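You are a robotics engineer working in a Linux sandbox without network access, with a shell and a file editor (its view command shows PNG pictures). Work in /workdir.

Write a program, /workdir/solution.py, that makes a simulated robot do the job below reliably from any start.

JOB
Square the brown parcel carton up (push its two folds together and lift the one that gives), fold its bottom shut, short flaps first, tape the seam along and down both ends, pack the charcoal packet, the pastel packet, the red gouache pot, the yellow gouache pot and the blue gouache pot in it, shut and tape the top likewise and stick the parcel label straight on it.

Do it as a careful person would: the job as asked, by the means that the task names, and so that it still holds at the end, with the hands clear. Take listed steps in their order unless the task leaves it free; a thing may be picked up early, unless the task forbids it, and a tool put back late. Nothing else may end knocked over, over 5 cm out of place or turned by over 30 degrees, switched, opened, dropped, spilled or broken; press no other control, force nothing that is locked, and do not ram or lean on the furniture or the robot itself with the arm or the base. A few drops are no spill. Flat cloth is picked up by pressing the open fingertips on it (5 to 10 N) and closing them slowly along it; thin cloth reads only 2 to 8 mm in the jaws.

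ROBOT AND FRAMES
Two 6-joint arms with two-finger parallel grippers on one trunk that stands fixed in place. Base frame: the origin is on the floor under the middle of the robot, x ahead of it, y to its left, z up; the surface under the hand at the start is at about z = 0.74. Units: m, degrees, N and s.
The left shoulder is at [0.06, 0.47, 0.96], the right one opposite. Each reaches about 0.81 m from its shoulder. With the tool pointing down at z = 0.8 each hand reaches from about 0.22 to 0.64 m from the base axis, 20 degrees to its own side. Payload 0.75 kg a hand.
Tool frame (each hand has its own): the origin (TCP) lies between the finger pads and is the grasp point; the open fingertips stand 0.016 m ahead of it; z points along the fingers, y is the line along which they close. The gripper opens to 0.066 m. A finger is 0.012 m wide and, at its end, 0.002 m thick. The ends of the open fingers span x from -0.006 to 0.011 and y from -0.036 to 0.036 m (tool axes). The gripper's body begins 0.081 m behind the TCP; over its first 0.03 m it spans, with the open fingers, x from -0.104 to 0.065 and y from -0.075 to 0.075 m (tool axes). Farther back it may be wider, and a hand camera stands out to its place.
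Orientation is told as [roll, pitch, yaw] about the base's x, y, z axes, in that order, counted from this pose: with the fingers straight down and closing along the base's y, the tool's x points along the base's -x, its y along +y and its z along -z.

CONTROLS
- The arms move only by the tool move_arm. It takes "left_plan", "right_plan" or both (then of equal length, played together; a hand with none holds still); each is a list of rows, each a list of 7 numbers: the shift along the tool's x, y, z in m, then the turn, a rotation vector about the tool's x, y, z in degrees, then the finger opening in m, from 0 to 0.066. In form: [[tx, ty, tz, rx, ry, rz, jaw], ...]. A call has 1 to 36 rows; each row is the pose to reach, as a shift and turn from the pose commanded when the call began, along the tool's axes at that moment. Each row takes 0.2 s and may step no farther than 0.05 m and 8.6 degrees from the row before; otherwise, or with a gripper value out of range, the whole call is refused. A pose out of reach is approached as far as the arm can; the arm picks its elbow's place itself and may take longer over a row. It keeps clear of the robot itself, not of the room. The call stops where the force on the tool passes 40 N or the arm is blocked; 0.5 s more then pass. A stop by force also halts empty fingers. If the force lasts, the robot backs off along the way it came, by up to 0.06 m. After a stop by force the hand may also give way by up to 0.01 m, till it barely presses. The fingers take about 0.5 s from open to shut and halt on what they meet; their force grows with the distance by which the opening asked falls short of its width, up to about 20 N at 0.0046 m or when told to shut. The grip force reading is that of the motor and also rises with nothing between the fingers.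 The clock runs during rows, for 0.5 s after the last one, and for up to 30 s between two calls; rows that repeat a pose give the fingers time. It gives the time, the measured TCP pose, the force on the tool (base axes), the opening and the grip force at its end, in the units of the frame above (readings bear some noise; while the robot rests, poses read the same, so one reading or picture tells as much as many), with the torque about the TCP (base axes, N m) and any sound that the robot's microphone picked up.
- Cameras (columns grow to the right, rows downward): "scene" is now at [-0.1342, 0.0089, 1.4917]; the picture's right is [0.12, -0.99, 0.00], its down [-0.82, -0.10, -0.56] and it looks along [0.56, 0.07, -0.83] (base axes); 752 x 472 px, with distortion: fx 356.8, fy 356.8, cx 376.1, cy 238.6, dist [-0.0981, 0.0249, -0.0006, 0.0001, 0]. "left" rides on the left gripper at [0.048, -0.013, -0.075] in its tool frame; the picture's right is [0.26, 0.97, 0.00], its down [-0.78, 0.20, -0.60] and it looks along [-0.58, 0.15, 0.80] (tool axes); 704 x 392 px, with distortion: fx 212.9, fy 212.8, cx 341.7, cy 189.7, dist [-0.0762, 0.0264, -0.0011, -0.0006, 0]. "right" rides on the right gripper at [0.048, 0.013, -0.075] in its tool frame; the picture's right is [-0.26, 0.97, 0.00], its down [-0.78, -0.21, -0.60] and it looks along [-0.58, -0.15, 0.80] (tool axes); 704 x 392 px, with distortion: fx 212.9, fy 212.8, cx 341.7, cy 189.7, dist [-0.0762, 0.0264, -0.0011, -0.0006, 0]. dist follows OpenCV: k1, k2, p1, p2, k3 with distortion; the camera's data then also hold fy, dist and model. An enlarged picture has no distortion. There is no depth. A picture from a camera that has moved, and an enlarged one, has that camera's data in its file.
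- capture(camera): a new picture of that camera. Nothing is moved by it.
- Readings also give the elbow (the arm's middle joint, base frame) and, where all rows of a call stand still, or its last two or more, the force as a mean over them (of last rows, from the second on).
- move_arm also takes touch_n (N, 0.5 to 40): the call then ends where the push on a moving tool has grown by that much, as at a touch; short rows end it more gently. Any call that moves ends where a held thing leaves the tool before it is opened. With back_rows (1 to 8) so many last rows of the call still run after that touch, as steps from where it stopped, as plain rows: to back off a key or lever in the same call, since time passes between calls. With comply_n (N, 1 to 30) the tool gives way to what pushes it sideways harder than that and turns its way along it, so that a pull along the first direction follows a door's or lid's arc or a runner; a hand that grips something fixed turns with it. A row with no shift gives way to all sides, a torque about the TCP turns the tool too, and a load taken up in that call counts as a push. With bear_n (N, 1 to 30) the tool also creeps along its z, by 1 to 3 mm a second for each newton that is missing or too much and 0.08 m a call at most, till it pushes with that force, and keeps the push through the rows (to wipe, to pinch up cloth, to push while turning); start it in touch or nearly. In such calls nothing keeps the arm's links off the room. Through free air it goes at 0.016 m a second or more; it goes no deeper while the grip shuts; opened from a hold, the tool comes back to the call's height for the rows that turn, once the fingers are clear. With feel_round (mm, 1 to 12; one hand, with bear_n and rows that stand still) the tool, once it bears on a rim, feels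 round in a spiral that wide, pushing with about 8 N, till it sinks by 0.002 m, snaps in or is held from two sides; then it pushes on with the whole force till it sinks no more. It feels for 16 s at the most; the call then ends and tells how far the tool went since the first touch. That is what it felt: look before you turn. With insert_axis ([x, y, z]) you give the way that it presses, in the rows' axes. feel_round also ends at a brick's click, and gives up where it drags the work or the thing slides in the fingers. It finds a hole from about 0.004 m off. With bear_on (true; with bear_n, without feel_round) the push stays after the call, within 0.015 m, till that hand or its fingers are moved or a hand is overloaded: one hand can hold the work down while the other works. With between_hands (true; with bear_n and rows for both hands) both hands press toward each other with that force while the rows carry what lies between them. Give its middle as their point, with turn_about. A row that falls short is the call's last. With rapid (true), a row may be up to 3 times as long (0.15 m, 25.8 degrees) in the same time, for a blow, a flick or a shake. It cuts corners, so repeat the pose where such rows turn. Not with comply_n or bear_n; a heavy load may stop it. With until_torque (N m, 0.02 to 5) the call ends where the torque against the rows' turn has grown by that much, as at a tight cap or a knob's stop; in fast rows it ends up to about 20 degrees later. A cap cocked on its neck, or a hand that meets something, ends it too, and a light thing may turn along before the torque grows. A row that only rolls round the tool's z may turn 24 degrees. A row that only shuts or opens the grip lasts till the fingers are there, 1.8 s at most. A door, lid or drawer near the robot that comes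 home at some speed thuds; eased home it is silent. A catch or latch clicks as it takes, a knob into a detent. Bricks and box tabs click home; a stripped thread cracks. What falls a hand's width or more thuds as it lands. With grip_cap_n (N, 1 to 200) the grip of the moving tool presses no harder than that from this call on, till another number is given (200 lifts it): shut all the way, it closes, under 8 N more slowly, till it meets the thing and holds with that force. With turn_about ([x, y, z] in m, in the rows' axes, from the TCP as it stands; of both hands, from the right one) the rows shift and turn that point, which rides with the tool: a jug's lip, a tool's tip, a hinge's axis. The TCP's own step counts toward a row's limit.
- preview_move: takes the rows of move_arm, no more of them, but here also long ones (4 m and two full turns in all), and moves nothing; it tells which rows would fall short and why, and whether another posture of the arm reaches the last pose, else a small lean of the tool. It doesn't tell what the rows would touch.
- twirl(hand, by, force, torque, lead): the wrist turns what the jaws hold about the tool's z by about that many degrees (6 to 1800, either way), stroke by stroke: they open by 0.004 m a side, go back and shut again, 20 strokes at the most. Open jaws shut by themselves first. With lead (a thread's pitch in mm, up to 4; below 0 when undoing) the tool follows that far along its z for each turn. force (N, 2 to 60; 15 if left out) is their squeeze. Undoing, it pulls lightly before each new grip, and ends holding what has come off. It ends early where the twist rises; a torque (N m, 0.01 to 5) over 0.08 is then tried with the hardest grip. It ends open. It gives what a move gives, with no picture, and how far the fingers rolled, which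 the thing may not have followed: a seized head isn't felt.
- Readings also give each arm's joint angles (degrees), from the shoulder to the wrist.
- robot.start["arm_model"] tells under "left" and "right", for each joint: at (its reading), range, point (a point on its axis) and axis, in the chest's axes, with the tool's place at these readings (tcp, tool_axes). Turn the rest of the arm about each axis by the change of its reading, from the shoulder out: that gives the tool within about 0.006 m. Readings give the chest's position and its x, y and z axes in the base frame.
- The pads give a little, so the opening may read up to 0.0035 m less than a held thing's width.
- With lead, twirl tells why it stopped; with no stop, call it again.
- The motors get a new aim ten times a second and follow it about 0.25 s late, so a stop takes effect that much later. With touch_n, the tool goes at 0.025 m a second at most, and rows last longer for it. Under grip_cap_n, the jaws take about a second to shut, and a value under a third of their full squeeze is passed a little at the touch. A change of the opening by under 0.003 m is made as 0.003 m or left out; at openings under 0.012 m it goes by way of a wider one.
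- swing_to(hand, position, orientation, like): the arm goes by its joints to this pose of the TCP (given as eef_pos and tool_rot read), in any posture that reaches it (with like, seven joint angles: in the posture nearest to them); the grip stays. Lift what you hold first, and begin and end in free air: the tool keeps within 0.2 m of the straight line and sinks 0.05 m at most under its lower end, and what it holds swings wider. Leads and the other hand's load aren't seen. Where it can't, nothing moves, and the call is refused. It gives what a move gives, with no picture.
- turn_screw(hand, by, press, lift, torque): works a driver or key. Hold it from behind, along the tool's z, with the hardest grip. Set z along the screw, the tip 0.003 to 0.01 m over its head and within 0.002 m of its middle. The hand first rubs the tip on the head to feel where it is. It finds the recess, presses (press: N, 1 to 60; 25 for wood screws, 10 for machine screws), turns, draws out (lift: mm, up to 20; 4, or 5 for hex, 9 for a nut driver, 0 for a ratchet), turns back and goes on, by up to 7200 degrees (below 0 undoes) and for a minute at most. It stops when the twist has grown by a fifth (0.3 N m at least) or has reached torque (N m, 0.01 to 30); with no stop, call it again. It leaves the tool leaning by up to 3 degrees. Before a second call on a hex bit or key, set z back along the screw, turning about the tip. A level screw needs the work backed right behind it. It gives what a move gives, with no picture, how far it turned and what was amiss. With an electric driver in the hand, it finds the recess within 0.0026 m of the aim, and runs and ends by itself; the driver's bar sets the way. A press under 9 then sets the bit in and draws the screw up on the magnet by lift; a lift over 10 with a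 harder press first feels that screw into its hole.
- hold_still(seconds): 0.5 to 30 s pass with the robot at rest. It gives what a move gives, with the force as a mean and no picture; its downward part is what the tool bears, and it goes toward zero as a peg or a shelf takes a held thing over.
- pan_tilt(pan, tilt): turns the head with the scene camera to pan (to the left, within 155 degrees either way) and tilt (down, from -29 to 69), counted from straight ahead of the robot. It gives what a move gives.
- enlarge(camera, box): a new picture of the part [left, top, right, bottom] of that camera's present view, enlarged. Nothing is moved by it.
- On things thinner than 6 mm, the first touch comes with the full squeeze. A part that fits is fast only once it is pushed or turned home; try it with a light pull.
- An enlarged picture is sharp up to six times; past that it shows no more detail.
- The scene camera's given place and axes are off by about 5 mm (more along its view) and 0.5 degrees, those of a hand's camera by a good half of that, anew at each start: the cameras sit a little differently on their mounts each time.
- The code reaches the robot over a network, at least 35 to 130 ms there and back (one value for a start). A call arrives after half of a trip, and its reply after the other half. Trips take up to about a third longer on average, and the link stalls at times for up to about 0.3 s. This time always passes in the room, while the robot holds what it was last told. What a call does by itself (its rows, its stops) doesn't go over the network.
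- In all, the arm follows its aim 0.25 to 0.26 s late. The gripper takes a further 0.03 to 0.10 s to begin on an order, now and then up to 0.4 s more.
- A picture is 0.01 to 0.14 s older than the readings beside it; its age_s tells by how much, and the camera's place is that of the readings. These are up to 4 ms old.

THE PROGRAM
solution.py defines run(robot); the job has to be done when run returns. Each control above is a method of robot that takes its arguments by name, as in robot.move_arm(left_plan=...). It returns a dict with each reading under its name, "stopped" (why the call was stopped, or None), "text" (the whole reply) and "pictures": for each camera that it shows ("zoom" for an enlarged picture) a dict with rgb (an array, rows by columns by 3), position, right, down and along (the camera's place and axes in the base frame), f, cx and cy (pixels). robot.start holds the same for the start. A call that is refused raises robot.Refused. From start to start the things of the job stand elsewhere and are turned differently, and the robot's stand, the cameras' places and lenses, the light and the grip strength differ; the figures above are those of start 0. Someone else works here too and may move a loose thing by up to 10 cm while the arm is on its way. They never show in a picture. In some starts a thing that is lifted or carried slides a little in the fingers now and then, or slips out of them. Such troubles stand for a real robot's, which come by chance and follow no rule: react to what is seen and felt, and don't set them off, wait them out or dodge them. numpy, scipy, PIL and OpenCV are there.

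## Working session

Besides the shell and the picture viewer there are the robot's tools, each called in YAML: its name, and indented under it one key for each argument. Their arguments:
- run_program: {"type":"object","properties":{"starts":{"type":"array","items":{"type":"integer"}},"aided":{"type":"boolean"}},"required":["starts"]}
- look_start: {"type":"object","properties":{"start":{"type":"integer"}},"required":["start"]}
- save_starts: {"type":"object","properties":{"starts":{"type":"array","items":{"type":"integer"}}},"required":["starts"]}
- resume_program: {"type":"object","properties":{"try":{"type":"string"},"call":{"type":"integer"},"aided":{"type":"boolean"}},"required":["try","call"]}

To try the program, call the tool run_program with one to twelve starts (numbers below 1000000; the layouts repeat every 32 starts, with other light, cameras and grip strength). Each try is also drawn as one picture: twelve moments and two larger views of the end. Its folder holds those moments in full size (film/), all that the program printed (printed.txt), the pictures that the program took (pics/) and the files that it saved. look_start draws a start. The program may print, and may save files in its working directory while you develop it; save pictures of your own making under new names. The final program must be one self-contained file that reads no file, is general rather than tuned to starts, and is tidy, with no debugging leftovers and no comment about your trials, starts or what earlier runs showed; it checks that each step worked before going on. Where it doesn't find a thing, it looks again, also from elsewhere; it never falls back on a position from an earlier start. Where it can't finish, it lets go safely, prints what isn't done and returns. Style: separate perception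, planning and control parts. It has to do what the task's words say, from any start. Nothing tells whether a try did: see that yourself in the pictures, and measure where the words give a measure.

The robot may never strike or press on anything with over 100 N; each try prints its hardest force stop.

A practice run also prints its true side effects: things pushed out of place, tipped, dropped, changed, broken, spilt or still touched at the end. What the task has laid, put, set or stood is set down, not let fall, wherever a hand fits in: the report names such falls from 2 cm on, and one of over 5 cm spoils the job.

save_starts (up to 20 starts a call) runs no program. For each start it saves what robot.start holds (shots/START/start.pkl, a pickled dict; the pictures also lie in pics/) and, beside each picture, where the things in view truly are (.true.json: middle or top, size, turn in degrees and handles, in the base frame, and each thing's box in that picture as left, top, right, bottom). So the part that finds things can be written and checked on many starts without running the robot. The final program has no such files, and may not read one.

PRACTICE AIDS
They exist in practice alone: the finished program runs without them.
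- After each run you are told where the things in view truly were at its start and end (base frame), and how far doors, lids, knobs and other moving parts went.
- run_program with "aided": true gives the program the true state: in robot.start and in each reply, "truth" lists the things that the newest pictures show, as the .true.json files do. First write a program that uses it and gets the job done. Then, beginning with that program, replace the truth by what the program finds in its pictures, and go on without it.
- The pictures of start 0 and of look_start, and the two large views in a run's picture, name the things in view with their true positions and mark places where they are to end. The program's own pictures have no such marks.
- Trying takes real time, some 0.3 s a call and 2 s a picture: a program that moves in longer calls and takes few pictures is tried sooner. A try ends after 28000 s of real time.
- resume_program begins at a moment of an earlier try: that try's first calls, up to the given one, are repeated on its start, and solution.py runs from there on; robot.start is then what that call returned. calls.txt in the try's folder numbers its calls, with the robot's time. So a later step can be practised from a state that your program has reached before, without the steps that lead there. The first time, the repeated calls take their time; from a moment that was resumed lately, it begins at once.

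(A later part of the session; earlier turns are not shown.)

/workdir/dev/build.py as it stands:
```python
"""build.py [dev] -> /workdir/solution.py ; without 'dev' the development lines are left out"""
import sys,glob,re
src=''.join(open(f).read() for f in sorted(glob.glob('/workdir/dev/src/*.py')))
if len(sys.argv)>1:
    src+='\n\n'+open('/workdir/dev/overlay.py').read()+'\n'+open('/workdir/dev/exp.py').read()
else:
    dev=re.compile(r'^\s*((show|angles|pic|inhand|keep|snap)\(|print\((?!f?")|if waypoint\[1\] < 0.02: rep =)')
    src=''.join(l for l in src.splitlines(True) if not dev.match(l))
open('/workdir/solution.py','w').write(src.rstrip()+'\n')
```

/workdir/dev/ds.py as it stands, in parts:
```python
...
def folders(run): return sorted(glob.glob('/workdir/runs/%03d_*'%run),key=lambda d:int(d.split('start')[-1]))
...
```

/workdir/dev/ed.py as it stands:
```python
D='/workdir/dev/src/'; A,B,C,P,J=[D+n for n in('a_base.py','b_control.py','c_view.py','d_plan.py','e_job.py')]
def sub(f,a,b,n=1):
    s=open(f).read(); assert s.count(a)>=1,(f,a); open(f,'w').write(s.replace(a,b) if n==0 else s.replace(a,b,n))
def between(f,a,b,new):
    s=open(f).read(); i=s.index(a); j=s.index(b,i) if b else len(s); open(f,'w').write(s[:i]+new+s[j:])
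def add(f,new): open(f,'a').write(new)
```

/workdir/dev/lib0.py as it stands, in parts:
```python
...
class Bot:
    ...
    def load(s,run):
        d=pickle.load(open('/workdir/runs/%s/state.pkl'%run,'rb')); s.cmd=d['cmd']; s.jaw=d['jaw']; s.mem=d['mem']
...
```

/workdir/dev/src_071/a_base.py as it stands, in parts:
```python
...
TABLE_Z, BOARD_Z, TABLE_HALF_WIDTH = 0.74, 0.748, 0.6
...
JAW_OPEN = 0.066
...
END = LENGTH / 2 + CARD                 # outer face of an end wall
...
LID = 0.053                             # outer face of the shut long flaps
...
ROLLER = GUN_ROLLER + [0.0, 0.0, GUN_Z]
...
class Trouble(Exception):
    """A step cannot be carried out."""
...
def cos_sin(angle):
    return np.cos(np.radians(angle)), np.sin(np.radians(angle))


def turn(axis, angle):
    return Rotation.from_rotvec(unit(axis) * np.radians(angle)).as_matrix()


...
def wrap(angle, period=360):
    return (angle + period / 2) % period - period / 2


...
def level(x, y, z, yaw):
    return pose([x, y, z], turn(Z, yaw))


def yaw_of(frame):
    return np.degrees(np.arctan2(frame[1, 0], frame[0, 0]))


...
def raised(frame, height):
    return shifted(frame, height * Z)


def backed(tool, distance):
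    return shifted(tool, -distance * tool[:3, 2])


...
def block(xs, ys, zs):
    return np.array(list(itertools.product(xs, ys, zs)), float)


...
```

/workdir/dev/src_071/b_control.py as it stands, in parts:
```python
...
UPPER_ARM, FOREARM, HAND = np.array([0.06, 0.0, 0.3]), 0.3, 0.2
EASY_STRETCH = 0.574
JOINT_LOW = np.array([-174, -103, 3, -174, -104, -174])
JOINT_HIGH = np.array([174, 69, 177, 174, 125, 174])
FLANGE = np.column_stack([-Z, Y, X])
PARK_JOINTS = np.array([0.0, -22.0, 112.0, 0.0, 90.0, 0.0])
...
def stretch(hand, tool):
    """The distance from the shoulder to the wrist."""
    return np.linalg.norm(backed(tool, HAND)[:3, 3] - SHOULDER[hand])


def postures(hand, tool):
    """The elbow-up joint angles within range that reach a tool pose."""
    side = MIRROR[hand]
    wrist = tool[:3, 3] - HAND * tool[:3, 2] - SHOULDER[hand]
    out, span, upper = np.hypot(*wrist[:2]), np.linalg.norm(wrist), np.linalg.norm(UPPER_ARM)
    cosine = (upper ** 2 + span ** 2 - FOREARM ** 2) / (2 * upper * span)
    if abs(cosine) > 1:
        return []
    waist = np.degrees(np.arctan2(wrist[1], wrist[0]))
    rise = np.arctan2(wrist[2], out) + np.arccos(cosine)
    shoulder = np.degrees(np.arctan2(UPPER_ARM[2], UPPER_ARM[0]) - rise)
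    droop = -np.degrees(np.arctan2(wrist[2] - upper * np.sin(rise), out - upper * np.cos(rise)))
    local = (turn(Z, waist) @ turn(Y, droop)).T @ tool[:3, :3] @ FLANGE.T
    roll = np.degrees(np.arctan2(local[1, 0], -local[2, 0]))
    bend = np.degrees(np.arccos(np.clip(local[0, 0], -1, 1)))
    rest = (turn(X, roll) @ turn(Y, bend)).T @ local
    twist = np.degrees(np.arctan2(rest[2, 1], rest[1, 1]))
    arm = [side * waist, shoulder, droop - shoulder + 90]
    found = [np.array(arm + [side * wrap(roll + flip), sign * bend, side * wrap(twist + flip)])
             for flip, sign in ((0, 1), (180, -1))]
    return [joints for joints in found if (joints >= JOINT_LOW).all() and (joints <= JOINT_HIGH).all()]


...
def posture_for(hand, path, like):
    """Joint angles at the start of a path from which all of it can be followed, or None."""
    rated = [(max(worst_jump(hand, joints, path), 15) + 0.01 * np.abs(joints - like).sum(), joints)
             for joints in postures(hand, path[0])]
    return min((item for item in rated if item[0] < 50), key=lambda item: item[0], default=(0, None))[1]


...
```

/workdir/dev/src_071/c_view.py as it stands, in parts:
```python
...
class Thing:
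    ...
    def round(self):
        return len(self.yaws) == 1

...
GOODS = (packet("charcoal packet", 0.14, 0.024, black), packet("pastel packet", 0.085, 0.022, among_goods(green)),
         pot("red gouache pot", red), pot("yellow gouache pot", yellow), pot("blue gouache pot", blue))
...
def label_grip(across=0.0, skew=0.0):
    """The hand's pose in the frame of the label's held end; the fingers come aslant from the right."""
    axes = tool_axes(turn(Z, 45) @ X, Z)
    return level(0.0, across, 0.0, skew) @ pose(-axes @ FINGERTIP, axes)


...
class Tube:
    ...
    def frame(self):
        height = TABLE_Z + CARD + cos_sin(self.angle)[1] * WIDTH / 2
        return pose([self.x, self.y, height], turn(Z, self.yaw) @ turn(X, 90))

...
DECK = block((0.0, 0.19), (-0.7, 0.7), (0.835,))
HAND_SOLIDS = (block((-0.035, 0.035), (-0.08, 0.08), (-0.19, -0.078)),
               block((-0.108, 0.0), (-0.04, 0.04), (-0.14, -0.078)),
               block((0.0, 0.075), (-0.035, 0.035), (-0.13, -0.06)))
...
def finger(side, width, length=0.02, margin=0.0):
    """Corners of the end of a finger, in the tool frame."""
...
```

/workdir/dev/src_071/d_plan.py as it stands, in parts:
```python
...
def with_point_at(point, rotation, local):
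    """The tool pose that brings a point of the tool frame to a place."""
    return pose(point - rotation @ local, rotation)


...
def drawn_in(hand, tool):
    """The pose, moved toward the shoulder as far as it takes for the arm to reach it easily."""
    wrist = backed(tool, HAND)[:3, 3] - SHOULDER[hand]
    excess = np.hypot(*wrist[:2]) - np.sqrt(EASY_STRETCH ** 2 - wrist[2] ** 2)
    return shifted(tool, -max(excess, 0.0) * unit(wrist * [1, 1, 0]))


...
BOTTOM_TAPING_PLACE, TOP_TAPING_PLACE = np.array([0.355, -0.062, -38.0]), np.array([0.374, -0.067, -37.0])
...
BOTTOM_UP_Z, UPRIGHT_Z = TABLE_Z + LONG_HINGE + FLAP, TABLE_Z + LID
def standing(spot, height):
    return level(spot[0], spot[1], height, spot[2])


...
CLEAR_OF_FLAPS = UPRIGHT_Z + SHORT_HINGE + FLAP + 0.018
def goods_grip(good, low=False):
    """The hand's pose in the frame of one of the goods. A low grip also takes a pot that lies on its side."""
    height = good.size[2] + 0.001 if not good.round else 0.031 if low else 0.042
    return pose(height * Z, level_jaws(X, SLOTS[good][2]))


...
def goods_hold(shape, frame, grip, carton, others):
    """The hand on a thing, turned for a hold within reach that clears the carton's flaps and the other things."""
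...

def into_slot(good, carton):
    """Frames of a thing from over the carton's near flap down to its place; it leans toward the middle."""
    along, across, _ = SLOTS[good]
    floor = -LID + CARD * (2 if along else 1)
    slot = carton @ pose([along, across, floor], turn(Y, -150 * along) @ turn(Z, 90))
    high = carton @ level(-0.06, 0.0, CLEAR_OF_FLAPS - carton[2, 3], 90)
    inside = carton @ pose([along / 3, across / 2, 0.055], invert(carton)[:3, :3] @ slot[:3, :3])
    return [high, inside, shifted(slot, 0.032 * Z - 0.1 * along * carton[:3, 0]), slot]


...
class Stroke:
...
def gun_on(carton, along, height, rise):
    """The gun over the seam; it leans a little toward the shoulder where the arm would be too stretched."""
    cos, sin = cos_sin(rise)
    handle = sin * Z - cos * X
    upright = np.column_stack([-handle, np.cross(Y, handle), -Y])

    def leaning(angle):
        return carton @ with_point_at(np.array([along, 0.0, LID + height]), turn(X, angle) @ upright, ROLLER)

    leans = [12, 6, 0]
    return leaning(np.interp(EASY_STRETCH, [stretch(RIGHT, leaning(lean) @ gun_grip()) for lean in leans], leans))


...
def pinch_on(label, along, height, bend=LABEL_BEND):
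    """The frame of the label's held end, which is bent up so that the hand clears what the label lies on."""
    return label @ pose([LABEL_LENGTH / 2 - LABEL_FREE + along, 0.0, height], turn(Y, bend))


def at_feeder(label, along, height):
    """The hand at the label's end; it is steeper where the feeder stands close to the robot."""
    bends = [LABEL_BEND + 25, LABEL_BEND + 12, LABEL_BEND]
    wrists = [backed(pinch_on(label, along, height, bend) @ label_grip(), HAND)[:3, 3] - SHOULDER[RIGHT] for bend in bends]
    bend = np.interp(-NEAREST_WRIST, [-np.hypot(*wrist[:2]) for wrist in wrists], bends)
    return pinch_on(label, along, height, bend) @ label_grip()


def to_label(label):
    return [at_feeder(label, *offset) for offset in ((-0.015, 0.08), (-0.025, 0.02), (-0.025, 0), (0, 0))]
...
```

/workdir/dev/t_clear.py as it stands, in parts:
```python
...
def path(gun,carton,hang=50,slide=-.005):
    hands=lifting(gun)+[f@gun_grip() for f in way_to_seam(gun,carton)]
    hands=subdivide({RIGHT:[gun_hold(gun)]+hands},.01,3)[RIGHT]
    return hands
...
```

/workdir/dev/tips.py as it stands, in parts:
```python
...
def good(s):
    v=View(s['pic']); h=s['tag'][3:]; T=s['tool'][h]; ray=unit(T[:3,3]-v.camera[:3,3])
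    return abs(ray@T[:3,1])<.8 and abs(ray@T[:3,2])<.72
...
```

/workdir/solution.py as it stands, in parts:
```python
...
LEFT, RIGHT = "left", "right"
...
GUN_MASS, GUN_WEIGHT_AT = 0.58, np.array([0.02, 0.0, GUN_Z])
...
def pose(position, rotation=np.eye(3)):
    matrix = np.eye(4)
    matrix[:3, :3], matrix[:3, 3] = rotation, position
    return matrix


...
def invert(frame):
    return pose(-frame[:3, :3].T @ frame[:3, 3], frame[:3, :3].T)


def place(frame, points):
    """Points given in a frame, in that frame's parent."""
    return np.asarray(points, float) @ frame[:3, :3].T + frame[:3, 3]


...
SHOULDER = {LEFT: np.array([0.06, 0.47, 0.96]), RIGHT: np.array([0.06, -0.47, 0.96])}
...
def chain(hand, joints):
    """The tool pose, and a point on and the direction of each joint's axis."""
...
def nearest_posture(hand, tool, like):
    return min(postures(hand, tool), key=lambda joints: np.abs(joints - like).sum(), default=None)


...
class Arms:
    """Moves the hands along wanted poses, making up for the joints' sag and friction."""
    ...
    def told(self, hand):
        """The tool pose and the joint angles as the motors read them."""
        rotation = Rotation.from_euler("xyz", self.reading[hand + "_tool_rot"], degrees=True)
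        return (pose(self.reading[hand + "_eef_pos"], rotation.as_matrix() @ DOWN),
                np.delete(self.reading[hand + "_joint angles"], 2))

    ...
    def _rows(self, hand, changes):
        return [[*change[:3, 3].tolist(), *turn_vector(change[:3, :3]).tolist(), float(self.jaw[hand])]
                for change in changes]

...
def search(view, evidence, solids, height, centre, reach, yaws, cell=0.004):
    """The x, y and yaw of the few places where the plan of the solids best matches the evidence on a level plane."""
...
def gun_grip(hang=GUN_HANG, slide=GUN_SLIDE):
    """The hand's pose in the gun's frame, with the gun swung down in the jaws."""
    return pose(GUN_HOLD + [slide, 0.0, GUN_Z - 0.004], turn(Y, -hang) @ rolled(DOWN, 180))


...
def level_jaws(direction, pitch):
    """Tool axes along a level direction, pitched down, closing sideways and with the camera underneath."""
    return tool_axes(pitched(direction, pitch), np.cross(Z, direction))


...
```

```bash
cd /workdir; cp dev/final_072.py solution.py
cd dev; cat > shoulder.py <<'EOF'
from ds import *
def tq(q):
    tool,points,axes=chain(RIGHT,q); s,e,w=points[::2]; lev=lambda p:-np.cross(axes,p-points)[:,2]
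    return (0.8*lev((s+e)/2)+0.7*lev((e+w)/2)+lev(.55*w+.45*tool[:3,3])+GUN_MASS*lev(place(tool@invert(gun_grip()),GUN_WEIGHT_AT)))[1]
def table(d):
    rows=pickle.load(open(d+'/log.pkl','rb')); o=[]; q0=None
    for i,(n,name,kw,rp,w) in enumerate(rows[:-1]):
        if 'right_joint angles' not in rp: continue
        q=np.delete(rp['right_joint angles'],2); P=chain(RIGHT,q)
        if .018<rp['right_grip_width']<.026 and q0 is not None and rp['right_eef_pos'][2]>.9 and q[1]>25:
            F=np.array(rp['right_wrist_force']); T=np.array(rp['right_wrist_torque'])
            t2=(np.cross(P[0][:3,3]-P[1][1],F)+T)@P[2][1]; wq=nearest_posture(RIGHT,rows[i+1][4][RIGHT],q)
            o.append((n,rp['t'],tq(q),q[1],q[1]-q0[1],t2,q[1]-wq[1] if wq is not None else 0))
        q0=q
    return np.array(o)
if __name__=='__main__':
  for d in sum([folders(int(r)) for r in sys.argv[1:]],[]):
    o=table(d)
    if len(o): up=o[o[:,4]<-.2]; print(d[-11:],'max tq %.3f'%o[:,2].max(),'| lifting:',*['tq%.2f t%.1f lag%.1f@%d'%(r[2],r[5],r[6],r[0]) for r in up[np.argsort(-up[:,5])[:2]]],'| worst lag %.1f tq%.2f @%d'%tuple(o[o[:,6].argmax()][[6,2,0]]))
EOF
python3 shoulder.py 69 70 73; python3 - <<'EOF'
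import sys; sys.path.insert(0,'/workdir/dev')
from shoulder import *
o=table('/workdir/runs/073_start23')
for r in o:
    if r[0] in(489,490,491,503,504,510,511,610,611,612,614,615,616,617,626,627,630,631,633): print('%d t%.0f tq%.3f q%.1f dq%.1f tau%.1f lag%.1f'%tuple(r))
EOF
```

```text
069_start33 max tq 1.297 | lifting: tq1.21 t5.7 lag-0.0@167 tq1.27 t5.7 lag-0.2@496 | worst lag 0.2 tq1.29 @484
069_start34 max tq 1.281 | lifting: tq1.24 t5.9 lag0.6@475 tq1.24 t5.9 lag0.6@477 | worst lag 0.9 tq1.22 @479
069_start36 max tq 1.284 | lifting: tq1.24 t6.1 lag0.1@570 tq1.24 t5.7 lag0.3@572 | worst lag 1.1 tq1.09 @307
069_start37 max tq 1.303 | lifting: tq1.23 t6.0 lag0.2@507 tq1.15 t5.3 lag0.2@552 | worst lag 0.7 tq1.30 @489
069_start39 max tq 1.219 | lifting: tq1.21 t4.8 lag0.4@165 tq1.19 t4.6 lag0.0@178 | worst lag 0.4 tq1.21 @165
069_start40 max tq 1.180 | lifting: tq1.10 t5.0 lag-0.5@191 tq1.16 t4.2 lag-0.5@231 | worst lag 0.5 tq1.13 @178
069_start43 max tq 1.279 | lifting: tq1.24 t5.5 lag0.4@508 tq1.21 t5.4 lag0.2@210 | worst lag 0.5 tq1.23 @546
069_start45 max tq 1.276 | lifting: tq1.22 t6.6 lag0.6@467 tq1.24 t5.7 lag0.3@463 | worst lag 0.7 tq1.16 @179
069_start46 max tq 1.303 | lifting: tq1.25 t6.0 lag-0.0@527 tq1.25 t6.0 lag-0.0@529 | worst lag 1.2 tq1.27 @515
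069_start74 max tq 1.296 | lifting: tq1.17 t6.3 lag0.2@181 tq1.23 t6.1 lag0.3@929 | worst lag 0.3 tq1.23 @929
070_start39 max tq 1.286 | lifting: tq1.24 t6.0 lag0.1@499 tq1.12 t5.8 lag0.4@184 | worst lag 0.4 tq1.21 @538
070_start40 max tq 1.291 | lifting: tq1.23 t5.8 lag-0.9@480 tq1.23 t5.7 lag-0.5@482 | worst lag 0.6 tq1.25 @469
070_start46 max tq 1.291 | lifting: tq1.25 t5.7 lag-0.0@483 tq1.23 t5.5 lag0.2@530 | worst lag 0.6 tq1.28 @467
070_start47 max tq 1.265 | lifting: tq1.21 t5.8 lag-0.5@651 tq1.19 t5.6 lag-0.5@655 | worst lag 0.5 tq1.16 @167
070_start64 max tq 1.284 | lifting: tq1.23 t6.5 lag-0.3@498 tq1.25 t6.0 lag-0.4@494 | worst lag 0.2 tq1.17 @184
070_start67 max tq 1.288 | lifting: tq1.25 t5.8 lag0.4@500 tq1.24 t5.8 lag0.2@502 | worst lag 0.7 tq1.26 @488
070_start70 max tq 1.287 | lifting: tq1.26 t5.9 lag0.1@479 tq1.14 t5.9 lag-0.0@186 | worst lag 0.6 tq1.20 @518
070_start73 max tq 1.284 | lifting: tq1.21 t6.0 lag1.0@589 tq1.21 t5.7 lag0.4@510 | worst lag 1.2 tq1.23 @494
070_start74 max tq 1.295 | lifting: tq1.17 t6.2 lag-0.6@179 tq1.16 t5.7 lag-0.1@561 | worst lag 0.5 tq1.20 @165
070_start76 max tq 1.283 | lifting: tq1.23 t5.8 lag0.7@513 tq1.24 t5.7 lag0.4@511 | worst lag 1.1 tq1.18 @167
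073_start17 max tq 1.213 | lifting: tq1.06 t4.9 lag0.6@226 tq1.19 t4.6 lag1.1@178 | worst lag 1.1 tq1.19 @178
073_start18 max tq 1.202 | lifting: tq1.13 t5.0 lag-0.4@181 tq1.18 t4.6 lag-0.1@217 | worst lag 0.4 tq1.17 @166
073_start23 max tq 1.328 | lifting: tq1.28 t5.9 lag-1.2@629 tq1.32 t5.9 lag2.2@614 | worst lag 2.2 tq1.32 @614
490 t1090 tq1.320 q45.6 dq-1.4 tau3.1 lag0.6
491 t1091 tq1.313 q45.6 dq0.0 tau2.9 lag0.3
503 t1102 tq1.309 q48.1 dq1.0 tau0.9 lag-0.4
504 t1104 tq1.296 q45.7 dq-2.4 tau5.6 lag0.2
510 t1113 tq1.260 q38.2 dq-6.2 tau5.8 lag0.7
511 t1115 tq1.195 q27.1 dq-11.1 tau1.8 lag0.5
612 t1300 tq1.328 q47.0 dq29.5 tau3.0 lag0.0
614 t1302 tq1.323 q46.4 dq-0.6 tau5.9 lag2.2
615 t1303 tq1.317 q45.9 dq-0.5 tau5.6 lag1.4
616 t1304 tq1.314 q45.6 dq-0.3 tau5.3 lag0.9
617 t1305 tq1.313 q45.6 dq0.0 tau5.0 lag0.6
626 t1314 tq1.308 q46.0 dq0.5 tau1.4 lag-1.5
627 t1315 tq1.292 q43.5 dq-2.5 tau5.4 lag-1.0
630 t1319 tq1.286 q42.8 dq1.0 tau1.2 lag-1.9
631 t1321 tq1.315 q44.7 dq1.9 tau3.0 lag0.1
633 t1324 tq1.314 q43.7 dq-1.1 tau3.0 lag0.2
```

```bash
cd /workdir/dev; cat > tqplan.py <<'EOF'
from shoulder import *
def posed(C,along,h,rise,lean):
    c,s=cos_sin(rise); hd=s*Z-c*X; up=np.column_stack([-hd,np.cross(Y,hd),-Y])
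    return C@with_point_at(np.array([along,0,LID+h]),turn(X,lean)@up,ROLLER)@gun_grip()
def T(tool):
    q=nearest_posture(RIGHT,tool,np.array([15,45,55,50,65,-50.])); return (9 if q is None else tq(q)),stretch(RIGHT,tool),np.hypot(*(backed(tool,HAND)[:2,3]-SHOULDER[RIGHT][:2]))
if __name__=='__main__':
  for nm,pl,z in(('top',TOP_TAPING_PLACE,UPRIGHT_Z),('bot',BOTTOM_TAPING_PLACE,BOTTOM_UP_Z)):
    for left,k in((0,200),(.015,200),(.03,200),(.03,0)):
        C=standing(pl+left*np.array([0,1,k]),z); o=''
        for w in((.168,-.034,119),(.10,-.03,127),(.106,.012,85),(-.122,.012,86),(-.168,-.006,37),(-.11,-.034,40)):
            o+=' | '+' '.join('%.2f'%T(posed(C,*w,l))[0] for l in(0,10,20))+' s%d r%d'%tuple(1e3*np.array(T(posed(C,*w,0))[1:]))
        print(nm,left,k,o)
EOF
python3 tqplan.py
```

```text
top 0 200  | 1.26 1.19 1.13 s561 r543 | 1.21 1.14 1.09 s535 r523 | 1.00 0.89 0.79 s479 r409 | 0.98 0.86 0.76 s476 r405 | 1.28 1.21 1.16 s585 r573 | 1.18 1.11 1.06 s533 r523
top 0.015 200  | 1.32 1.24 1.18 s581 r564 | 1.26 1.19 1.14 s555 r544 | 1.05 0.93 0.83 s493 r426 | 1.00 0.88 0.78 s481 r412 | 1.27 1.21 1.15 s580 r567 | 1.18 1.11 1.05 s530 r520
top 0.03 200  | 1.37 1.30 1.24 s602 r585 | 1.31 1.24 1.19 s576 r565 | 1.09 0.98 0.88 s508 r442 | 1.02 0.90 0.80 s487 r419 | 1.26 1.20 1.14 s574 r562 | 1.18 1.11 1.05 s527 r517
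top 0.03 0  | 1.29 1.21 1.15 s567 r549 | 1.23 1.17 1.11 s542 r530 | 1.05 0.94 0.83 s495 r428 | 1.05 0.94 0.83 s500 r433 | 9.00 1.29 1.24 s614 r602 | 1.25 1.18 1.13 s563 r553
bot 0 200  | 1.20 1.12 1.05 s565 r519 | 1.14 1.07 1.01 s537 r500 | 0.97 0.84 0.73 s516 r395 | 0.98 0.85 0.74 s524 r406 | 9.00 1.24 1.18 s621 r588 | 1.19 1.12 1.06 s568 r536
bot 0.015 200  | 1.26 1.18 1.11 s585 r540 | 1.19 1.12 1.07 s557 r521 | 1.01 0.89 0.78 s529 r411 | 1.00 0.87 0.76 s529 r412 | 9.00 1.23 1.18 s617 r583 | 1.19 1.12 1.06 s565 r533
bot 0.03 200  | 1.33 1.23 1.17 s605 r562 | 1.25 1.18 1.12 s577 r542 | 1.06 0.93 0.82 s542 r428 | 1.02 0.89 0.78 s535 r419 | 9.00 1.22 1.16 s612 r577 | 1.19 1.12 1.05 s562 r530
bot 0.03 0  | 1.23 1.14 1.07 s571 r525 | 1.17 1.10 1.04 s544 r507 | 1.02 0.89 0.78 s531 r414 | 1.06 0.93 0.82 s546 r434 | 9.00 9.00 1.26 s649 r617 | 1.28 1.20 1.14 s596 r566
```

```bash
cd /workdir; cat > dev/exp.py <<'EOF'
def run(robot):
    import pickle
    arms=Arms(robot); here=arms.told(LEFT)[0]; out=[]
    for x,y in [(x,y) for x in (.225,.24,.255,.27,.285) for y in (.3,.38,.47)]:
      for yaw,pitch,tilt in [(90,82,0),(90,82,10),(90,82,20),(-90,82,0),(-90,82,10),(-90,82,20),(0,82,0),(180,82,0),(0,103,0),(45,82,0),(-45,82,0),(0,66,0),(60,66,0),(-60,66,0)]:
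        R=turn(Y,tilt)@turn(Z,yaw)@level_jaws(X,pitch)
        P=[pose([x,y,z],R) for z in (.95,.87,.83,.81,.79,.773)]
        rows=arms._rows(LEFT,[invert(here)@p for p in P])
        try: r=robot.preview_move(left_plan=rows)['text']
        except robot.Refused as e: r='REF '+str(e)
        out.append((x,y,yaw,pitch,tilt,r))
    pickle.dump(out,open('prev.pkl','wb'))
EOF
python3 dev/build.py dev; grep -n "^def run" solution.py
```

```text
2408:def run(robot):
2529:def run(robot):
```

resume_program:
  try: "073_start18"
  call: 313

```text
start 18: the program ran to its end; ended at 711 s after 210 calls; force stops 0; side effects: none; picture: runs/075_start18/film.png
truly, at the start (base frame, m): brown parcel carton middle [0.325, 0.094, 0.742], turned -79.0 degrees; charcoal packet middle [0.241, 0.369, 0.76], turned 81.0 degrees; brown parcel carton inside top [0.281, 0.086, 0.828], turned -79.0 degrees; pastel packet middle [0.325, 0.356, 0.759], turned 81.0 degrees; red gouache pot middle [0.495, 0.375, 0.774], turned 81.0 degrees; yellow gouache pot middle [0.481, 0.286, 0.774], turned 81.0 degrees; blue gouache pot middle [0.414, 0.342, 0.774], turned 81.0 degrees; parcel label middle [0.439, -0.48, 0.815], turned -73.0 degrees; brown parcel carton back wall middle [0.356, -0.073, 0.752], turned to 178.0 degrees (shut 90.0, open 0.0); brown parcel carton back top flap middle [0.449, -0.056, 0.752], turned to 0.0 degrees (shut 90.0, open 0.0); brown parcel carton back bottom flap middle [0.264, -0.091, 0.752], turned to 0.0 degrees (shut 90.0, open 0.0); brown parcel carton left wall middle [0.318, 0.128, 0.749], turned to 2.0 degrees (shut 90.0, open 0.0); brown parcel carton front top flap middle [0.417, 0.111, 0.742], turned to 0.0 degrees (shut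 90.0, open 0.0); brown parcel carton front bottom flap middle [0.233, 0.076, 0.742], turned to 0.0 degrees (shut 90.0, open 0.0); brown parcel carton left top flap middle [0.407, 0.145, 0.749], turned to 0.0 degrees (shut 90.0, open 0.0); brown parcel carton left bottom flap middle [0.23, 0.112, 0.749], turned to 0.0 degrees (shut 90.0, open 0.0)
truly, at the end (base frame, m): brown parcel carton middle [0.445, 0.033, 0.792], turned -98.0 degrees; charcoal packet middle [0.241, 0.369, 0.76], turned 81.0 degrees; brown parcel carton inside top [0.359, 0.045, 0.748], turned -98.0 degrees; pastel packet middle [0.325, 0.356, 0.759], turned 81.0 degrees; red gouache pot middle [0.495, 0.375, 0.774], turned 81.0 degrees; yellow gouache pot middle [0.482, 0.288, 0.774], turned 88.0 degrees; blue gouache pot middle [0.414, 0.342, 0.774], turned 81.0 degrees; parcel label middle [0.439, -0.48, 0.815], turned -73.0 degrees; brown parcel carton left top flap middle [0.377, 0.169, 0.882], turned to -1.1 degrees (shut 90.0, open 0.0); label feeder middle [0.464, -0.473, 0.777], turned -73.0 degrees; red tape gun middle [0.348, -0.304, 0.769], turned 0.0 degrees; parcel goods board middle [0.365, 0.35, 0.744], turned 81.0 degrees; brown parcel carton left wall middle [0.377, 0.168, 0.792], turned to 91.8 degrees (shut 90.0, open 0.0); brown parcel carton back top flap middle [0.255, 0.066, 0.882], turned to -25.8 degrees (shut 90.0, open 0.0); brown parcel carton right top flap middle [0.342, -0.073, 0.882], turned to -0.9 degrees (shut 90.0, open 0.0); brown parcel carton front top flap middle [0.465, 0.03, 0.881], turned to -27.4 degrees (shut 90.0, open 0.0)
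truly, parts that move: brown parcel carton back wall turns from 90 (shut) to 0 (open) degrees: 178 at the start, 45 to 178 on the way, 88.2 at the end; brown parcel carton back top flap turns from 90 (shut) to 0 (open) degrees: 0 at the start, -56 to 2.7 on the way, -25.8 at the end; brown parcel carton back bottom flap turns from 90 (shut) to 0 (open) degrees: 0 at the start, 0 to 90.4 on the way, 90.3 at the end; brown parcel carton left wall turns from 90 (shut) to 0 (open) degrees: 2 at the start, 2 to 135 on the way, 91.8 at the end; brown parcel carton front top flap turns from 90 (shut) to 0 (open) degrees: 0 at the start, -58.9 to 4.6 on the way, -27.4 at the end; brown parcel carton front bottom flap turns from 90 (shut) to 0 (open) degrees: 0 at the start, 0 to 90.4 on the way, 90.2 at the end; brown parcel carton left top flap turns from 90 (shut) to 0 (open) degrees: 0 at the start, -8.6 to 0 on the way, -1.1 at the end; brown parcel carton left bottom flap turns from 90 (shut) to 0 (open) degrees: 0 at the start, -9.4 to 157.8 on the way, 92.8 at the end
```

```bash
cd /workdir; cp dev/final_072.py solution.py; python3 - <<'EOF'
import pickle,glob
o=pickle.load(open(sorted(glob.glob('/workdir/runs/075*/prev.pkl'))[0],'rb'))
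for i in (14,16,17,25,200): print(o[i][:5],o[i][5][:600].replace('\n',' / '))
EOF
```

```text
(0.225, 0.38, 90, 82, 0) left hand would fall short: row 5, 6 (row 5: the arm would meet the robot's body; short by 0.017 m and 0.0 degrees; no clear posture reaches the last pose from here; it does with the tool turned by [-11.0, 10.0, 1.0] degrees about the base axes)
(0.225, 0.38, 90, 82, 20) every row is in reach
(0.225, 0.38, -90, 82, 0) left hand would fall short: row 1, 2, 3, 4, 5, 6 (row 1: joint 6 at its end (1 is at the shoulder); short by 0.152 m and 105.0 degrees; no clear posture reaches the last pose from here; it does with the tool turned by [0.0, 15.0, -2.0] degrees about the base axes)
(0.225, 0.38, 0, 66, 0) left hand would fall short: row 5, 6 (row 5: the arm would meet the robot's body; short by 0.004 m and 0.0 degrees; no clear posture reaches the last pose from here; it does with the tool turned by [-19.0, 21.0, -9.0] degrees about the base axes)
(0.285, 0.47, -90, 82, 10) left hand would fall short: row 1, 2, 3, 4, 5, 6 (row 1: joint 6 at its end (1 is at the shoulder); short by 0.126 m and 104.0 degrees; another posture of the arm reaches the last pose)
```

```bash
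cd /workdir; cmp solution.py dev/final_072.py && echo "solution = final_072"; cd dev; python3 - <<'EOF'
from ds import *
import re
o=pickle.load(open('/workdir/runs/075_start18/prev.pkl','rb'))
K=sorted({r[2:5] for r in o},key=lambda k:[r[2:5] for r in o].index(k))
print('        ',*['%11s'%('%d/%d/%d'%k) for k in K])
for xy in sorted({r[:2] for r in o}):
    L=[]
    for k in K:
        t=next(r[5] for r in o if r[:2]==xy and r[2:5]==k)
        R=turn(Y,k[2])@turn(Z,k[0])@level_jaws(X,k[1]); w=backed(pose([*xy,.773],R),HAND)[:3,3]-SHOULDER[LEFT]
        m=re.search(r'row (\d): ([^;]*); short by ([\d.]+)',t)
        s='ok' if 'every row' in t else ('B%s'%m[1] if 'body' in m[2] else 'j'+('+' if 'another posture' in t else '-')) if m else '?'
        L.append('%11s'%('%s r%d'%(s,1e3*np.hypot(*w[:2]))))
    print('%.3f %.2f'%xy,*L)
EOF
```

```text
solution = final_072
             90/82/0    90/82/10    90/82/20    -90/82/0   -90/82/10   -90/82/20      0/82/0    180/82/0     0/103/0     45/82/0    -45/82/0      0/66/0     60/66/0    -60/66/0
0.225 0.30     B5 r257     ok r280     ok r305     j- r217     j+ r244     j+ r272     ok r218     j+ r257     ok r270     B5 r238     B5 r209     B5 r189     B4 r270     j- r159
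0.225 0.38     B5 r202     ok r231     ok r260     j- r176     j+ r208     j+ r240     ok r164     j- r212     ok r228     B5 r182     B5 r161     B5 r122     B4 r202     j- r125
0.225 0.47     B4 r167     B6 r201     ok r234     j- r167     j- r201     j+ r234     B4 r137     j- r192     ok r209     B3 r146     B3 r146      B3 r83     B3 r142     j- r142
0.240 0.30     ok r267     ok r291     ok r317     j+ r229     j+ r257     j+ r285     ok r228     j+ r268     ok r281     ok r248     ok r219     B6 r196     B5 r277     j- r171
0.240 0.38     ok r215     ok r244     ok r274     j+ r190     j+ r223     j+ r255     ok r176     j+ r226     ok r242     ok r194     ok r175     B6 r133     B5 r212     j- r140
0.240 0.47     ok r182     ok r216     ok r249     j- r182     j+ r216     j+ r249     ok r152     j- r207     ok r224     ok r161     ok r161      B3 r98     B4 r156     j- r156
0.255 0.30     ok r277     ok r302     ok r328     j+ r241     j+ r269     j+ r298     ok r238     j+ r280     ok r294     ok r258     ok r230     B6 r204     ok r285     j- r183
0.255 0.38     ok r227     ok r257     ok r287     j+ r204     j+ r237     j+ r269     ok r189     j+ r240     ok r256     ok r206     ok r188     B6 r144     ok r222     j- r155
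0.255 0.47     ok r196     ok r231     ok r264     j+ r196     j+ r231     j+ r264     ok r167     j- r222     ok r239     ok r176     ok r176     B4 r113     ok r169     j- r169
0.270 0.30     ok r288     ok r314     ok r340     j+ r253     j+ r282     j+ r312     ok r249     j+ r292     ok r306     ok r268     ok r242     ok r213     ok r294     j+ r196
0.270 0.38     ok r240     ok r271     ok r301     j+ r219     j+ r252     j+ r284     ok r203     j+ r254     ok r270     ok r219     ok r202     ok r157     ok r233     j+ r170
0.270 0.47     ok r211     ok r245     ok r279     j+ r211     j+ r245     j+ r279     ok r182     j- r237     ok r254     ok r191     ok r191     ok r128     ok r183     j+ r183
0.285 0.30     ok r299     ok r326     ok r353     j+ r266     j+ r295     j+ r325     ok r260     j+ r304     ok r319     ok r279     ok r254     ok r222     ok r302     j+ r209
0.285 0.38     ok r253     ok r284     ok r315     j+ r233     j+ r266     j+ r299     ok r216     j+ r268     ok r284     ok r232     ok r217     ok r169     ok r244     j+ r185
0.285 0.47     ok r226     ok r260     ok r294     j+ r226     j+ r260     j+ r294     ok r197     j- r252     ok r269     ok r206     ok r206     ok r143     ok r197     j+ r197
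```

```bash
cd /workdir/dev; python3 - <<'EOF'
from ds import *
import re
o=pickle.load(open('/workdir/runs/075_start18/prev.pkl','rb')); Z6=(.95,.87,.83,.81,.79,.773)
D=[]
for x,y,yaw,pitch,tilt,t in o:
    m=re.search(r'row (\d): ([^;]*); short by ([\d.]+)',t); R=turn(Y,tilt)@turn(Z,yaw)@level_jaws(X,pitch)
    if 'every row' in t or 'another posture' in t: D.append((pose([x,y,.773],R),0,(x,y,yaw,pitch,tilt)))
    elif m and 'body' in m[2] or 'no clear' in t: D.append((pose([x,y,.773],R),1,(x,y,yaw,pitch,tilt)))
def depth(tool,pts): h=place(tool,pts); return np.minimum(.19-h[:,0],.835-h[:,2]).max()
def rim(a,b,n=9): return np.vstack([np.linspace(p,q,n) for p,q in zip(a,b)])
sets={'hand':np.vstack(HAND_SOLIDS),'slab':rim(block((-.035,.035),(-.08,.08),(-.078,)),block((-.012,.012),(-.04,.04),(.0,))),
 'both':np.vstack([*HAND_SOLIDS,rim(block((-.035,.035),(-.08,.08),(-.078,)),block((-.012,.012),(-.04,.04),(.0,)))])}
for k,p in sets.items():
    v=[(round(1e3*depth(t,p)),b,i) for t,b,i in D]; bad=sorted(x for x in v if x[1]); good=sorted((x for x in v if not x[1]),reverse=True)
    print(k,'least bad',[(x[0],x[2]) for x in bad[:5]],'\n   worst ok',[x[0] for x in good[:12]])
g=GOODS[2]; C=standing([.36,.05,-99],UPRIGHT_Z); fr=level(.288,.424,BOARD_Z,0); grip=goods_grip(g)
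h=goods_hold(g,fr,grip,C,[level(.325,.506,BOARD_Z,0),level(.374,.435,BOARD_Z,0)]); print('yaw',yaw_of(h@invert(grip)))
for t in [raised(h,CLEAR_OF_FLAPS-BOARD_Z),h]+[f@grip for f in into_slot(g,C)]: print([q.round() for q in postures(LEFT,t)])
EOF
```

```text
hand least bad [(-30, (0.255, 0.47, 180, 82, 0)), (-30, (0.27, 0.47, 180, 82, 0)), (-30, (0.285, 0.47, 180, 82, 0)), (-26, (0.24, 0.47, 180, 82, 0)), (-20, (0.225, 0.38, 180, 82, 0))] 
   worst ok [13, 13, 13, 13, 13, 13, 13, 13, 13, 13, 13, 13]
slab least bad [(-71, (0.285, 0.47, 180, 82, 0)), (-56, (0.27, 0.47, 180, 82, 0)), (-41, (0.255, 0.47, 180, 82, 0)), (-26, (0.24, 0.47, 180, 82, 0)), (-13, (0.225, 0.38, 180, 82, 0))] 
   worst ok [20, 20, 20, 17, 17, 17, 17, 17, 17, 17, 17, 17]
both least bad [(-30, (0.255, 0.47, 180, 82, 0)), (-30, (0.27, 0.47, 180, 82, 0)), (-30, (0.285, 0.47, 180, 82, 0)), (-26, (0.24, 0.47, 180, 82, 0)), (-13, (0.225, 0.38, 180, 82, 0))] 
   worst ok [20, 20, 20, 17, 17, 17, 17, 17, 17, 17, 17, 17]
yaw 0.0
[array([ 17., -38., 141.,  -9.,  55.,  21.]), array([  17.,  -38.,  141.,  171.,  -55., -159.])]
[array([  17.,    1.,  162., -129.,    9.,  145.]), array([ 17.,   1., 162.,  51.,  -9., -35.])]
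[array([ 57.,  13.,  91., -20.,  61.,  55.]), array([  57.,   13.,   91.,  160.,  -61., -125.])]
[array([ 59.,  30.,  83., -23.,  53.,  62.]), array([  59.,   30.,   83.,  157.,  -53., -118.])]
[array([ 57.,  40.,  81., -25.,  46.,  63.]), array([  57.,   40.,   81.,  155.,  -46., -117.])]
[array([ 57.,  43.,  81., -27.,  42.,  66.]), array([  57.,   43.,   81.,  153.,  -42., -114.])]
```

```bash
cd /workdir/dev; python3 - <<'EOF'
from ds import *
import re
o=pickle.load(open('/workdir/runs/075_start18/prev.pkl','rb')); Z6=(.95,.87,.83,.81,.79,.773)
D=[]
for x,y,yaw,pitch,tilt,t in o:
    m=re.search(r'row (\d): ([^;]*); short by ([\d.]+)',t); R=turn(Y,tilt)@turn(Z,yaw)@level_jaws(X,pitch)
    if y>.4: continue
    if 'every row' in t or 'another posture' in t: D.append((pose([x,y,.773],R),0,(x,y,yaw,pitch,tilt)))
    elif m and 'body' in m[2]: D.append((pose([x,y,.773],R),1,(x,y,yaw,pitch,tilt)))
def rim(a,b,n=9): return np.vstack([np.linspace(p,q,n) for p,q in zip(a,b)])
F=np.vstack([finger(s,JAW_OPEN,.095,.003) for s in(-1,1)])
sets={'hand':np.vstack(HAND_SOLIDS),'fing':np.vstack([finger(s,JAW_OPEN,l,.003) for s in(-1,1) for l in(.06,.07,.08,.095)]),'slab':rim(block((-.035,.035),(-.08,.08),(-.078,)),block((-.012,.012),(-.04,.04),(.0,)))}
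for k,p in sets.items():
    v=[(round(1e3*np.minimum(.19-place(t,p)[:,0],.835-place(t,p)[:,2]).max()),b,i) for t,b,i in D]
    print(k,'bad',sorted(x[0] for x in v if x[1]),'ok',sorted((x[0] for x in v if not x[1]),reverse=True)[:22])
    if k=='fing': print([(x[0],x[2][0],*x[2][2:]) for x in v if x[2][1]==.38 and x[2][2]==90 and x[2][0]<.28])
EOF
grep -n "goods_hold\|NEAREST_WRIST\|way_down" src/*.py dry.py | cut -c1-150; grep -n "def fold_long_flaps" -A27 src/e_job.py | grep -n "show\|print\|angles\|pic(" | cut -c1-170
```

```text
hand bad [0, 0, 13, 13, 13, 13, 27, 27, 28, 28, 38, 38, 38, 38, 38, 38] ok [13, 13, 13, 13, 13, 13, 13, 13, 13, 13, 13, 13, 13, 13, 13, 13, 12, 12, 5, 5, 5, 5]
fing bad [-3, -3, 5, 5, 18, 18, 26, 26, 27, 27, 29, 29, 29, 29, 36, 36] ok [22, 22, 22, 22, 17, 17, 17, 17, 17, 17, 14, 14, 14, 14, 14, 14, 14, 14, 7, 7, 7, 7]
[(27, 0.225, 90, 82, 0), (22, 0.225, 90, 82, 10), (14, 0.225, 90, 82, 20), (14, 0.24, 90, 82, 0), (7, 0.24, 90, 82, 10), (-1, 0.24, 90, 82, 20), (-1, 0.255, 90, 82, 0), (-8, 0.255, 90, 82, 10), (-16, 0.255, 90, 82, 20), (-16, 0.27, 90, 82, 0), (-23, 0.27, 90, 82, 10), (-31, 0.27, 90, 82, 20)]
slab bad [-1, -1, 7, 7, 16, 16, 25, 25, 27, 27, 27, 27, 28, 28, 36, 36] ok [20, 20, 17, 17, 17, 17, 17, 17, 17, 17, 15, 15, 15, 15, 13, 13, 13, 13, 8, 8, 8, 8]
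src/d_plan.py:313:def goods_hold(shape, frame, grip, carton, others):
src/d_plan.py:458:NEAREST_WRIST = 0.2  # to the shoulder's upright axis; any nearer and the arm meets the robot's body
src/d_plan.py:470:    bend = np.interp(-NEAREST_WRIST, [-np.hypot(*wrist[:2]) for wrist in wrists], bends)
src/e_job.py:442:        def way_down(frame):
src/e_job.py:443:            hold = goods_hold(shape, frame, grip, carton, [other for other in others if other is not None])
src/e_job.py:447:        found = self.hover(shape, found, lambda frame: {LEFT: way_down(frame) + way_down(frame)[:1] + way_in})
src/e_job.py:448:        high, above, hold = way_down(found)
12:409-        show(arms, 'long'); angles('flap')
21:418-        show(arms, 'astride'); angles('flap')
```

```bash
cd /workdir; cat > /tmp/e1.py <<'EOF'
import sys; sys.path.insert(0,'/workdir/dev')
from ed import *
between(P,'def goods_hold(','def into_slot(','''def depth_in_deck(points, margins):
    return np.min(DECK[:, ::2].max(axis=0) + margins - points[:, ::2], axis=1).max()


def leaning_hold(frame, grip):
    """The hand on a thing; it leans about the thing's length where a finger would else meet the robot's deck."""
    fingers = np.vstack([finger(side, JAW_OPEN, length, 0.003) for side in (-1, 1) for length in (0.06, 0.075, 0.095)])
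    lean = np.clip(1200 * depth_in_deck(place(frame @ grip, fingers), 0.002), 0, 16)
    return pose(place(frame, grip[:3, 3]), frame[:3, :3] @ turn(X, np.copysign(lean, frame[1, 0])) @ grip[:3, :3])


def way_to_goods(shape, frame, grip, carton, others, later):
    """From high up down to a hold on a thing that clears the robot, the carton and the other things, and suits later poses."""
    def cost(turned):
        tool = turned @ grip
        hand = place(tool, np.vstack(HAND_SOLIDS))
        fingers = place(tool, block((0,), (-0.045, 0.045), (0,)))
        gap = min([np.linalg.norm(fingers[:, :2] - other[:2, 3], axis=1).min() for other in others], default=1)
        in_flaps = place(invert(carton), hand)[:, 0].max() + END + 0.015
        too_far, too_near = stretch(LEFT, raised(tool, 0.05)) - EASY_STRETCH, NEAREST_WRIST - wrist_radius(LEFT, tool)
        faults = [depth_in_deck(hand, (0.015, 0.025)), in_flaps, too_far, 0.3 * too_near, 0.045 - gap]
        return abs(yaw_of(turned)) + 4000 * np.maximum(faults, 0).sum()

    for turned in sorted((frame @ level(0, 0, 0, yaw) for yaw in range(0, 360, 10 if shape.round else 180)), key=cost):
        hold = leaning_hold(turned, grip)
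        way = [drawn_in(LEFT, raised(turned @ grip, CLEAR_OF_FLAPS - frame[2, 3])), raised(hold, 0.05), hold]
        if posture_for(LEFT, way + way[:1] + later, PARK_JOINTS) is not None:
            return way
    raise Trouble(f"the {shape.name} is out of reach")


''')
sub(P,"NEAREST_WRIST = 0.2  # to the shoulder's upright axis; any nearer and the arm meets the robot's body\n\n\n","\n")
between(P,"    wrists = [backed(pinch_on","    return pinch_on(label, along, height, bend) @ label_grip()\n\n\ndef to_label","""    nearness = [-wrist_radius(RIGHT, pinch_on(label, along, height, bend) @ label_grip()) for bend in bends]
    bend = np.interp(-NEAREST_WRIST, nearness, bends)
""")
sub(B,"EASY_STRETCH = 0.574\n","""EASY_STRETCH = 0.574
NEAREST_WRIST = 0.2          # to the shoulder's upright axis; any nearer and the arm meets the robot's body
FARTHEST_LADEN_WRIST = 0.54  # any farther and the shoulder can hardly lift the tape gun
""")
sub(B,"def postures(hand, tool):",'''def wrist_radius(hand, tool):
    """The distance from the shoulder's upright axis to the wrist."""
    return np.linalg.norm(backed(tool, HAND)[:2, 3] - SHOULDER[hand][:2])


def postures(hand, tool):''')
sub(P,"""    leans = [12, 6, 0]
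    return leaning(np.interp(EASY_STRETCH, [stretch(RIGHT, leaning(lean) @ gun_grip()) for lean in leans], leans))
""","""    def excess(tool):
        return max(stretch(RIGHT, tool) - EASY_STRETCH, wrist_radius(RIGHT, tool) - FARTHEST_LADEN_WRIST)

    leans = [18, 12, 6, 0]
    return leaning(np.interp(0.0, [excess(leaning(lean) @ gun_grip()) for lean in leans], leans))
""")
sub(P,"where the arm would be too stretched","where the arm would have to reach too far")
sub(J,"""            hold = goods_hold(shape, frame, grip, carton, [other for other in others if other is not None])
            return [drawn_in(LEFT, raised(hold, CLEAR_OF_FLAPS - frame[2, 3])), raised(hold, 0.05), hold]
""","""            return way_to_goods(shape, frame, grip, carton, [other for other in others if other is not None], way_in)
""")
EOF
python3 /tmp/e1.py; grep -n -B3 -A4 "^def pinch_on" dev/src/d_plan.py | head -12; cd dev; cat > packtest.py <<'EOF'
from ds import *
C=standing([.36,.05,-99],UPRIGHT_Z)
for g in GOODS:
    grip=goods_grip(g); later=[f@grip for f in into_slot(g,C)]; print(g.name)
    for y in (.28,.36,.44,.52):
        o=[]
        for x in (.225,.24,.255,.29,.35,.5,.56,.6):
          s=''
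          for yaw in ((0,) if g.round else (60,85,-85,-60)):
            try:
                w=way_to_goods(g,level(x,y,BOARD_Z,yaw),grip,C,[],later); T=w[2]@invert(grip); lean=np.degrees(np.arccos(min(1,T[2,2])))*np.sign(T[0,2])
                s+=('%d,r%d'%(yaw_of(T),1e3*wrist_radius(LEFT,w[2])) if g.round else 'f' if abs(wrap(yaw_of(T)-yaw))>90 else '.')+('(%d)'%lean if abs(lean)>1 else '')
            except Trouble: s+='X'
          o.append(s)
        print('  ',y,*o,sep='  ')
EOF
python3 packtest.py
```

```text
475-# Labelling ----------------------------------------------------------------------------
476-
477-
478:def pinch_on(label, along, height, bend=LABEL_BEND):
479-    """The frame of the label's held end, which is bent up so that the hand clears what the label lies on."""
480-    return label @ pose([LABEL_LENGTH / 2 - LABEL_FREE + along, 0.0, height], turn(Y, bend))
481-
482-
charcoal packet
    0.28  f(15)f(15)f(15)f(15)  f(15).(15)f(15)f(15)  .(13).(4)f(2)f  ..f.  ..f.  ....  ....  .f..
    0.36  f(15)f(15)f(15)f(15)  f(15).(15).(15)f(15)  f.(4).(4)f  ....  ....  ....  ....  ....
    0.44  f(15)f(15)f(15)f(15)  f(15).(15)f(15)f(15)  f.(4).(4)f  ....  ....  ....  ....  ....
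    0.52  f(15)f(15)f(15)f(15)  f(15)f(15).(15)f(15)  f.(4).(4)f  ....  ....  ....  ....  ....
pastel packet
    0.28  f(15).(15)f(15)f(15)  f(15).(15)f(15)f(15)  .(13).(4)f(2)f  ..f.  ..f.  ....  ....  .f..
    0.36  f(15).(15)f(15)f(15)  f(15).(15).(15)f(15)  .(13).(4).(4).(13)  ....  ....  ....  ....  ....
    0.44  f(15)f(15)f(15)f(15)  f(15).(15)f(15)f(15)  f.(4).(4)f  ....  ....  ....  ....  ....
    0.52  f(15)f(15).(15)f(15)  f(15)f(15).(15)f(15)  f.(4).(4)f  ....  ....  ....  ....  ....
red gouache pot
    0.28  -100,r257(15)  -100,r261(12)  -109,r250  -10,r231  -10,r273  0,r405  0,r459  0,r496
    0.36  -130,r259(12)  -120,r251(8)  119,r296  0,r184  0,r235  0,r375  0,r432  0,r471
    0.44  -130,r248(12)  -120,r246(8)  119,r256  89,r255  10,r214  0,r359  0,r419  0,r459
    0.52  -130,r263(12)  -120,r267(8)  119,r236  89,r232  0,r214  0,r362  0,r421  0,r461
yellow gouache pot
    0.28  40,r298(12)  40,r284(4)  29,r287  0,r334  0,r385  0,r520  19,r569  80,r566
    0.36  0,r237  0,r250  0,r263  0,r296  0,r352  0,r497  0,r555  59,r566
    0.44  0,r212  0,r226  0,r241  0,r276  0,r336  0,r485  0,r545  50,r568
    0.52  0,r215  0,r230  0,r245  0,r279  0,r338  0,r487  0,r547  -50,r569
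blue gouache pot
    0.28  -9,r198(12)  -10,r234  -10,r244  -10,r268  -10,r315  0,r447  0,r502  0,r539
    0.36  -130,r254(14)  89,r275(15)  80,r258(6)  0,r224  0,r277  0,r419  0,r478  0,r517
    0.44  130,r227(14)  89,r243(15)  80,r222(6)  0,r197  0,r257  0,r406  0,r466  0,r506
    0.52  -130,r230(14)  -90,r249(15)  -80,r229(6)  0,r201  0,r260  0,r408  0,r467  0,r507
```

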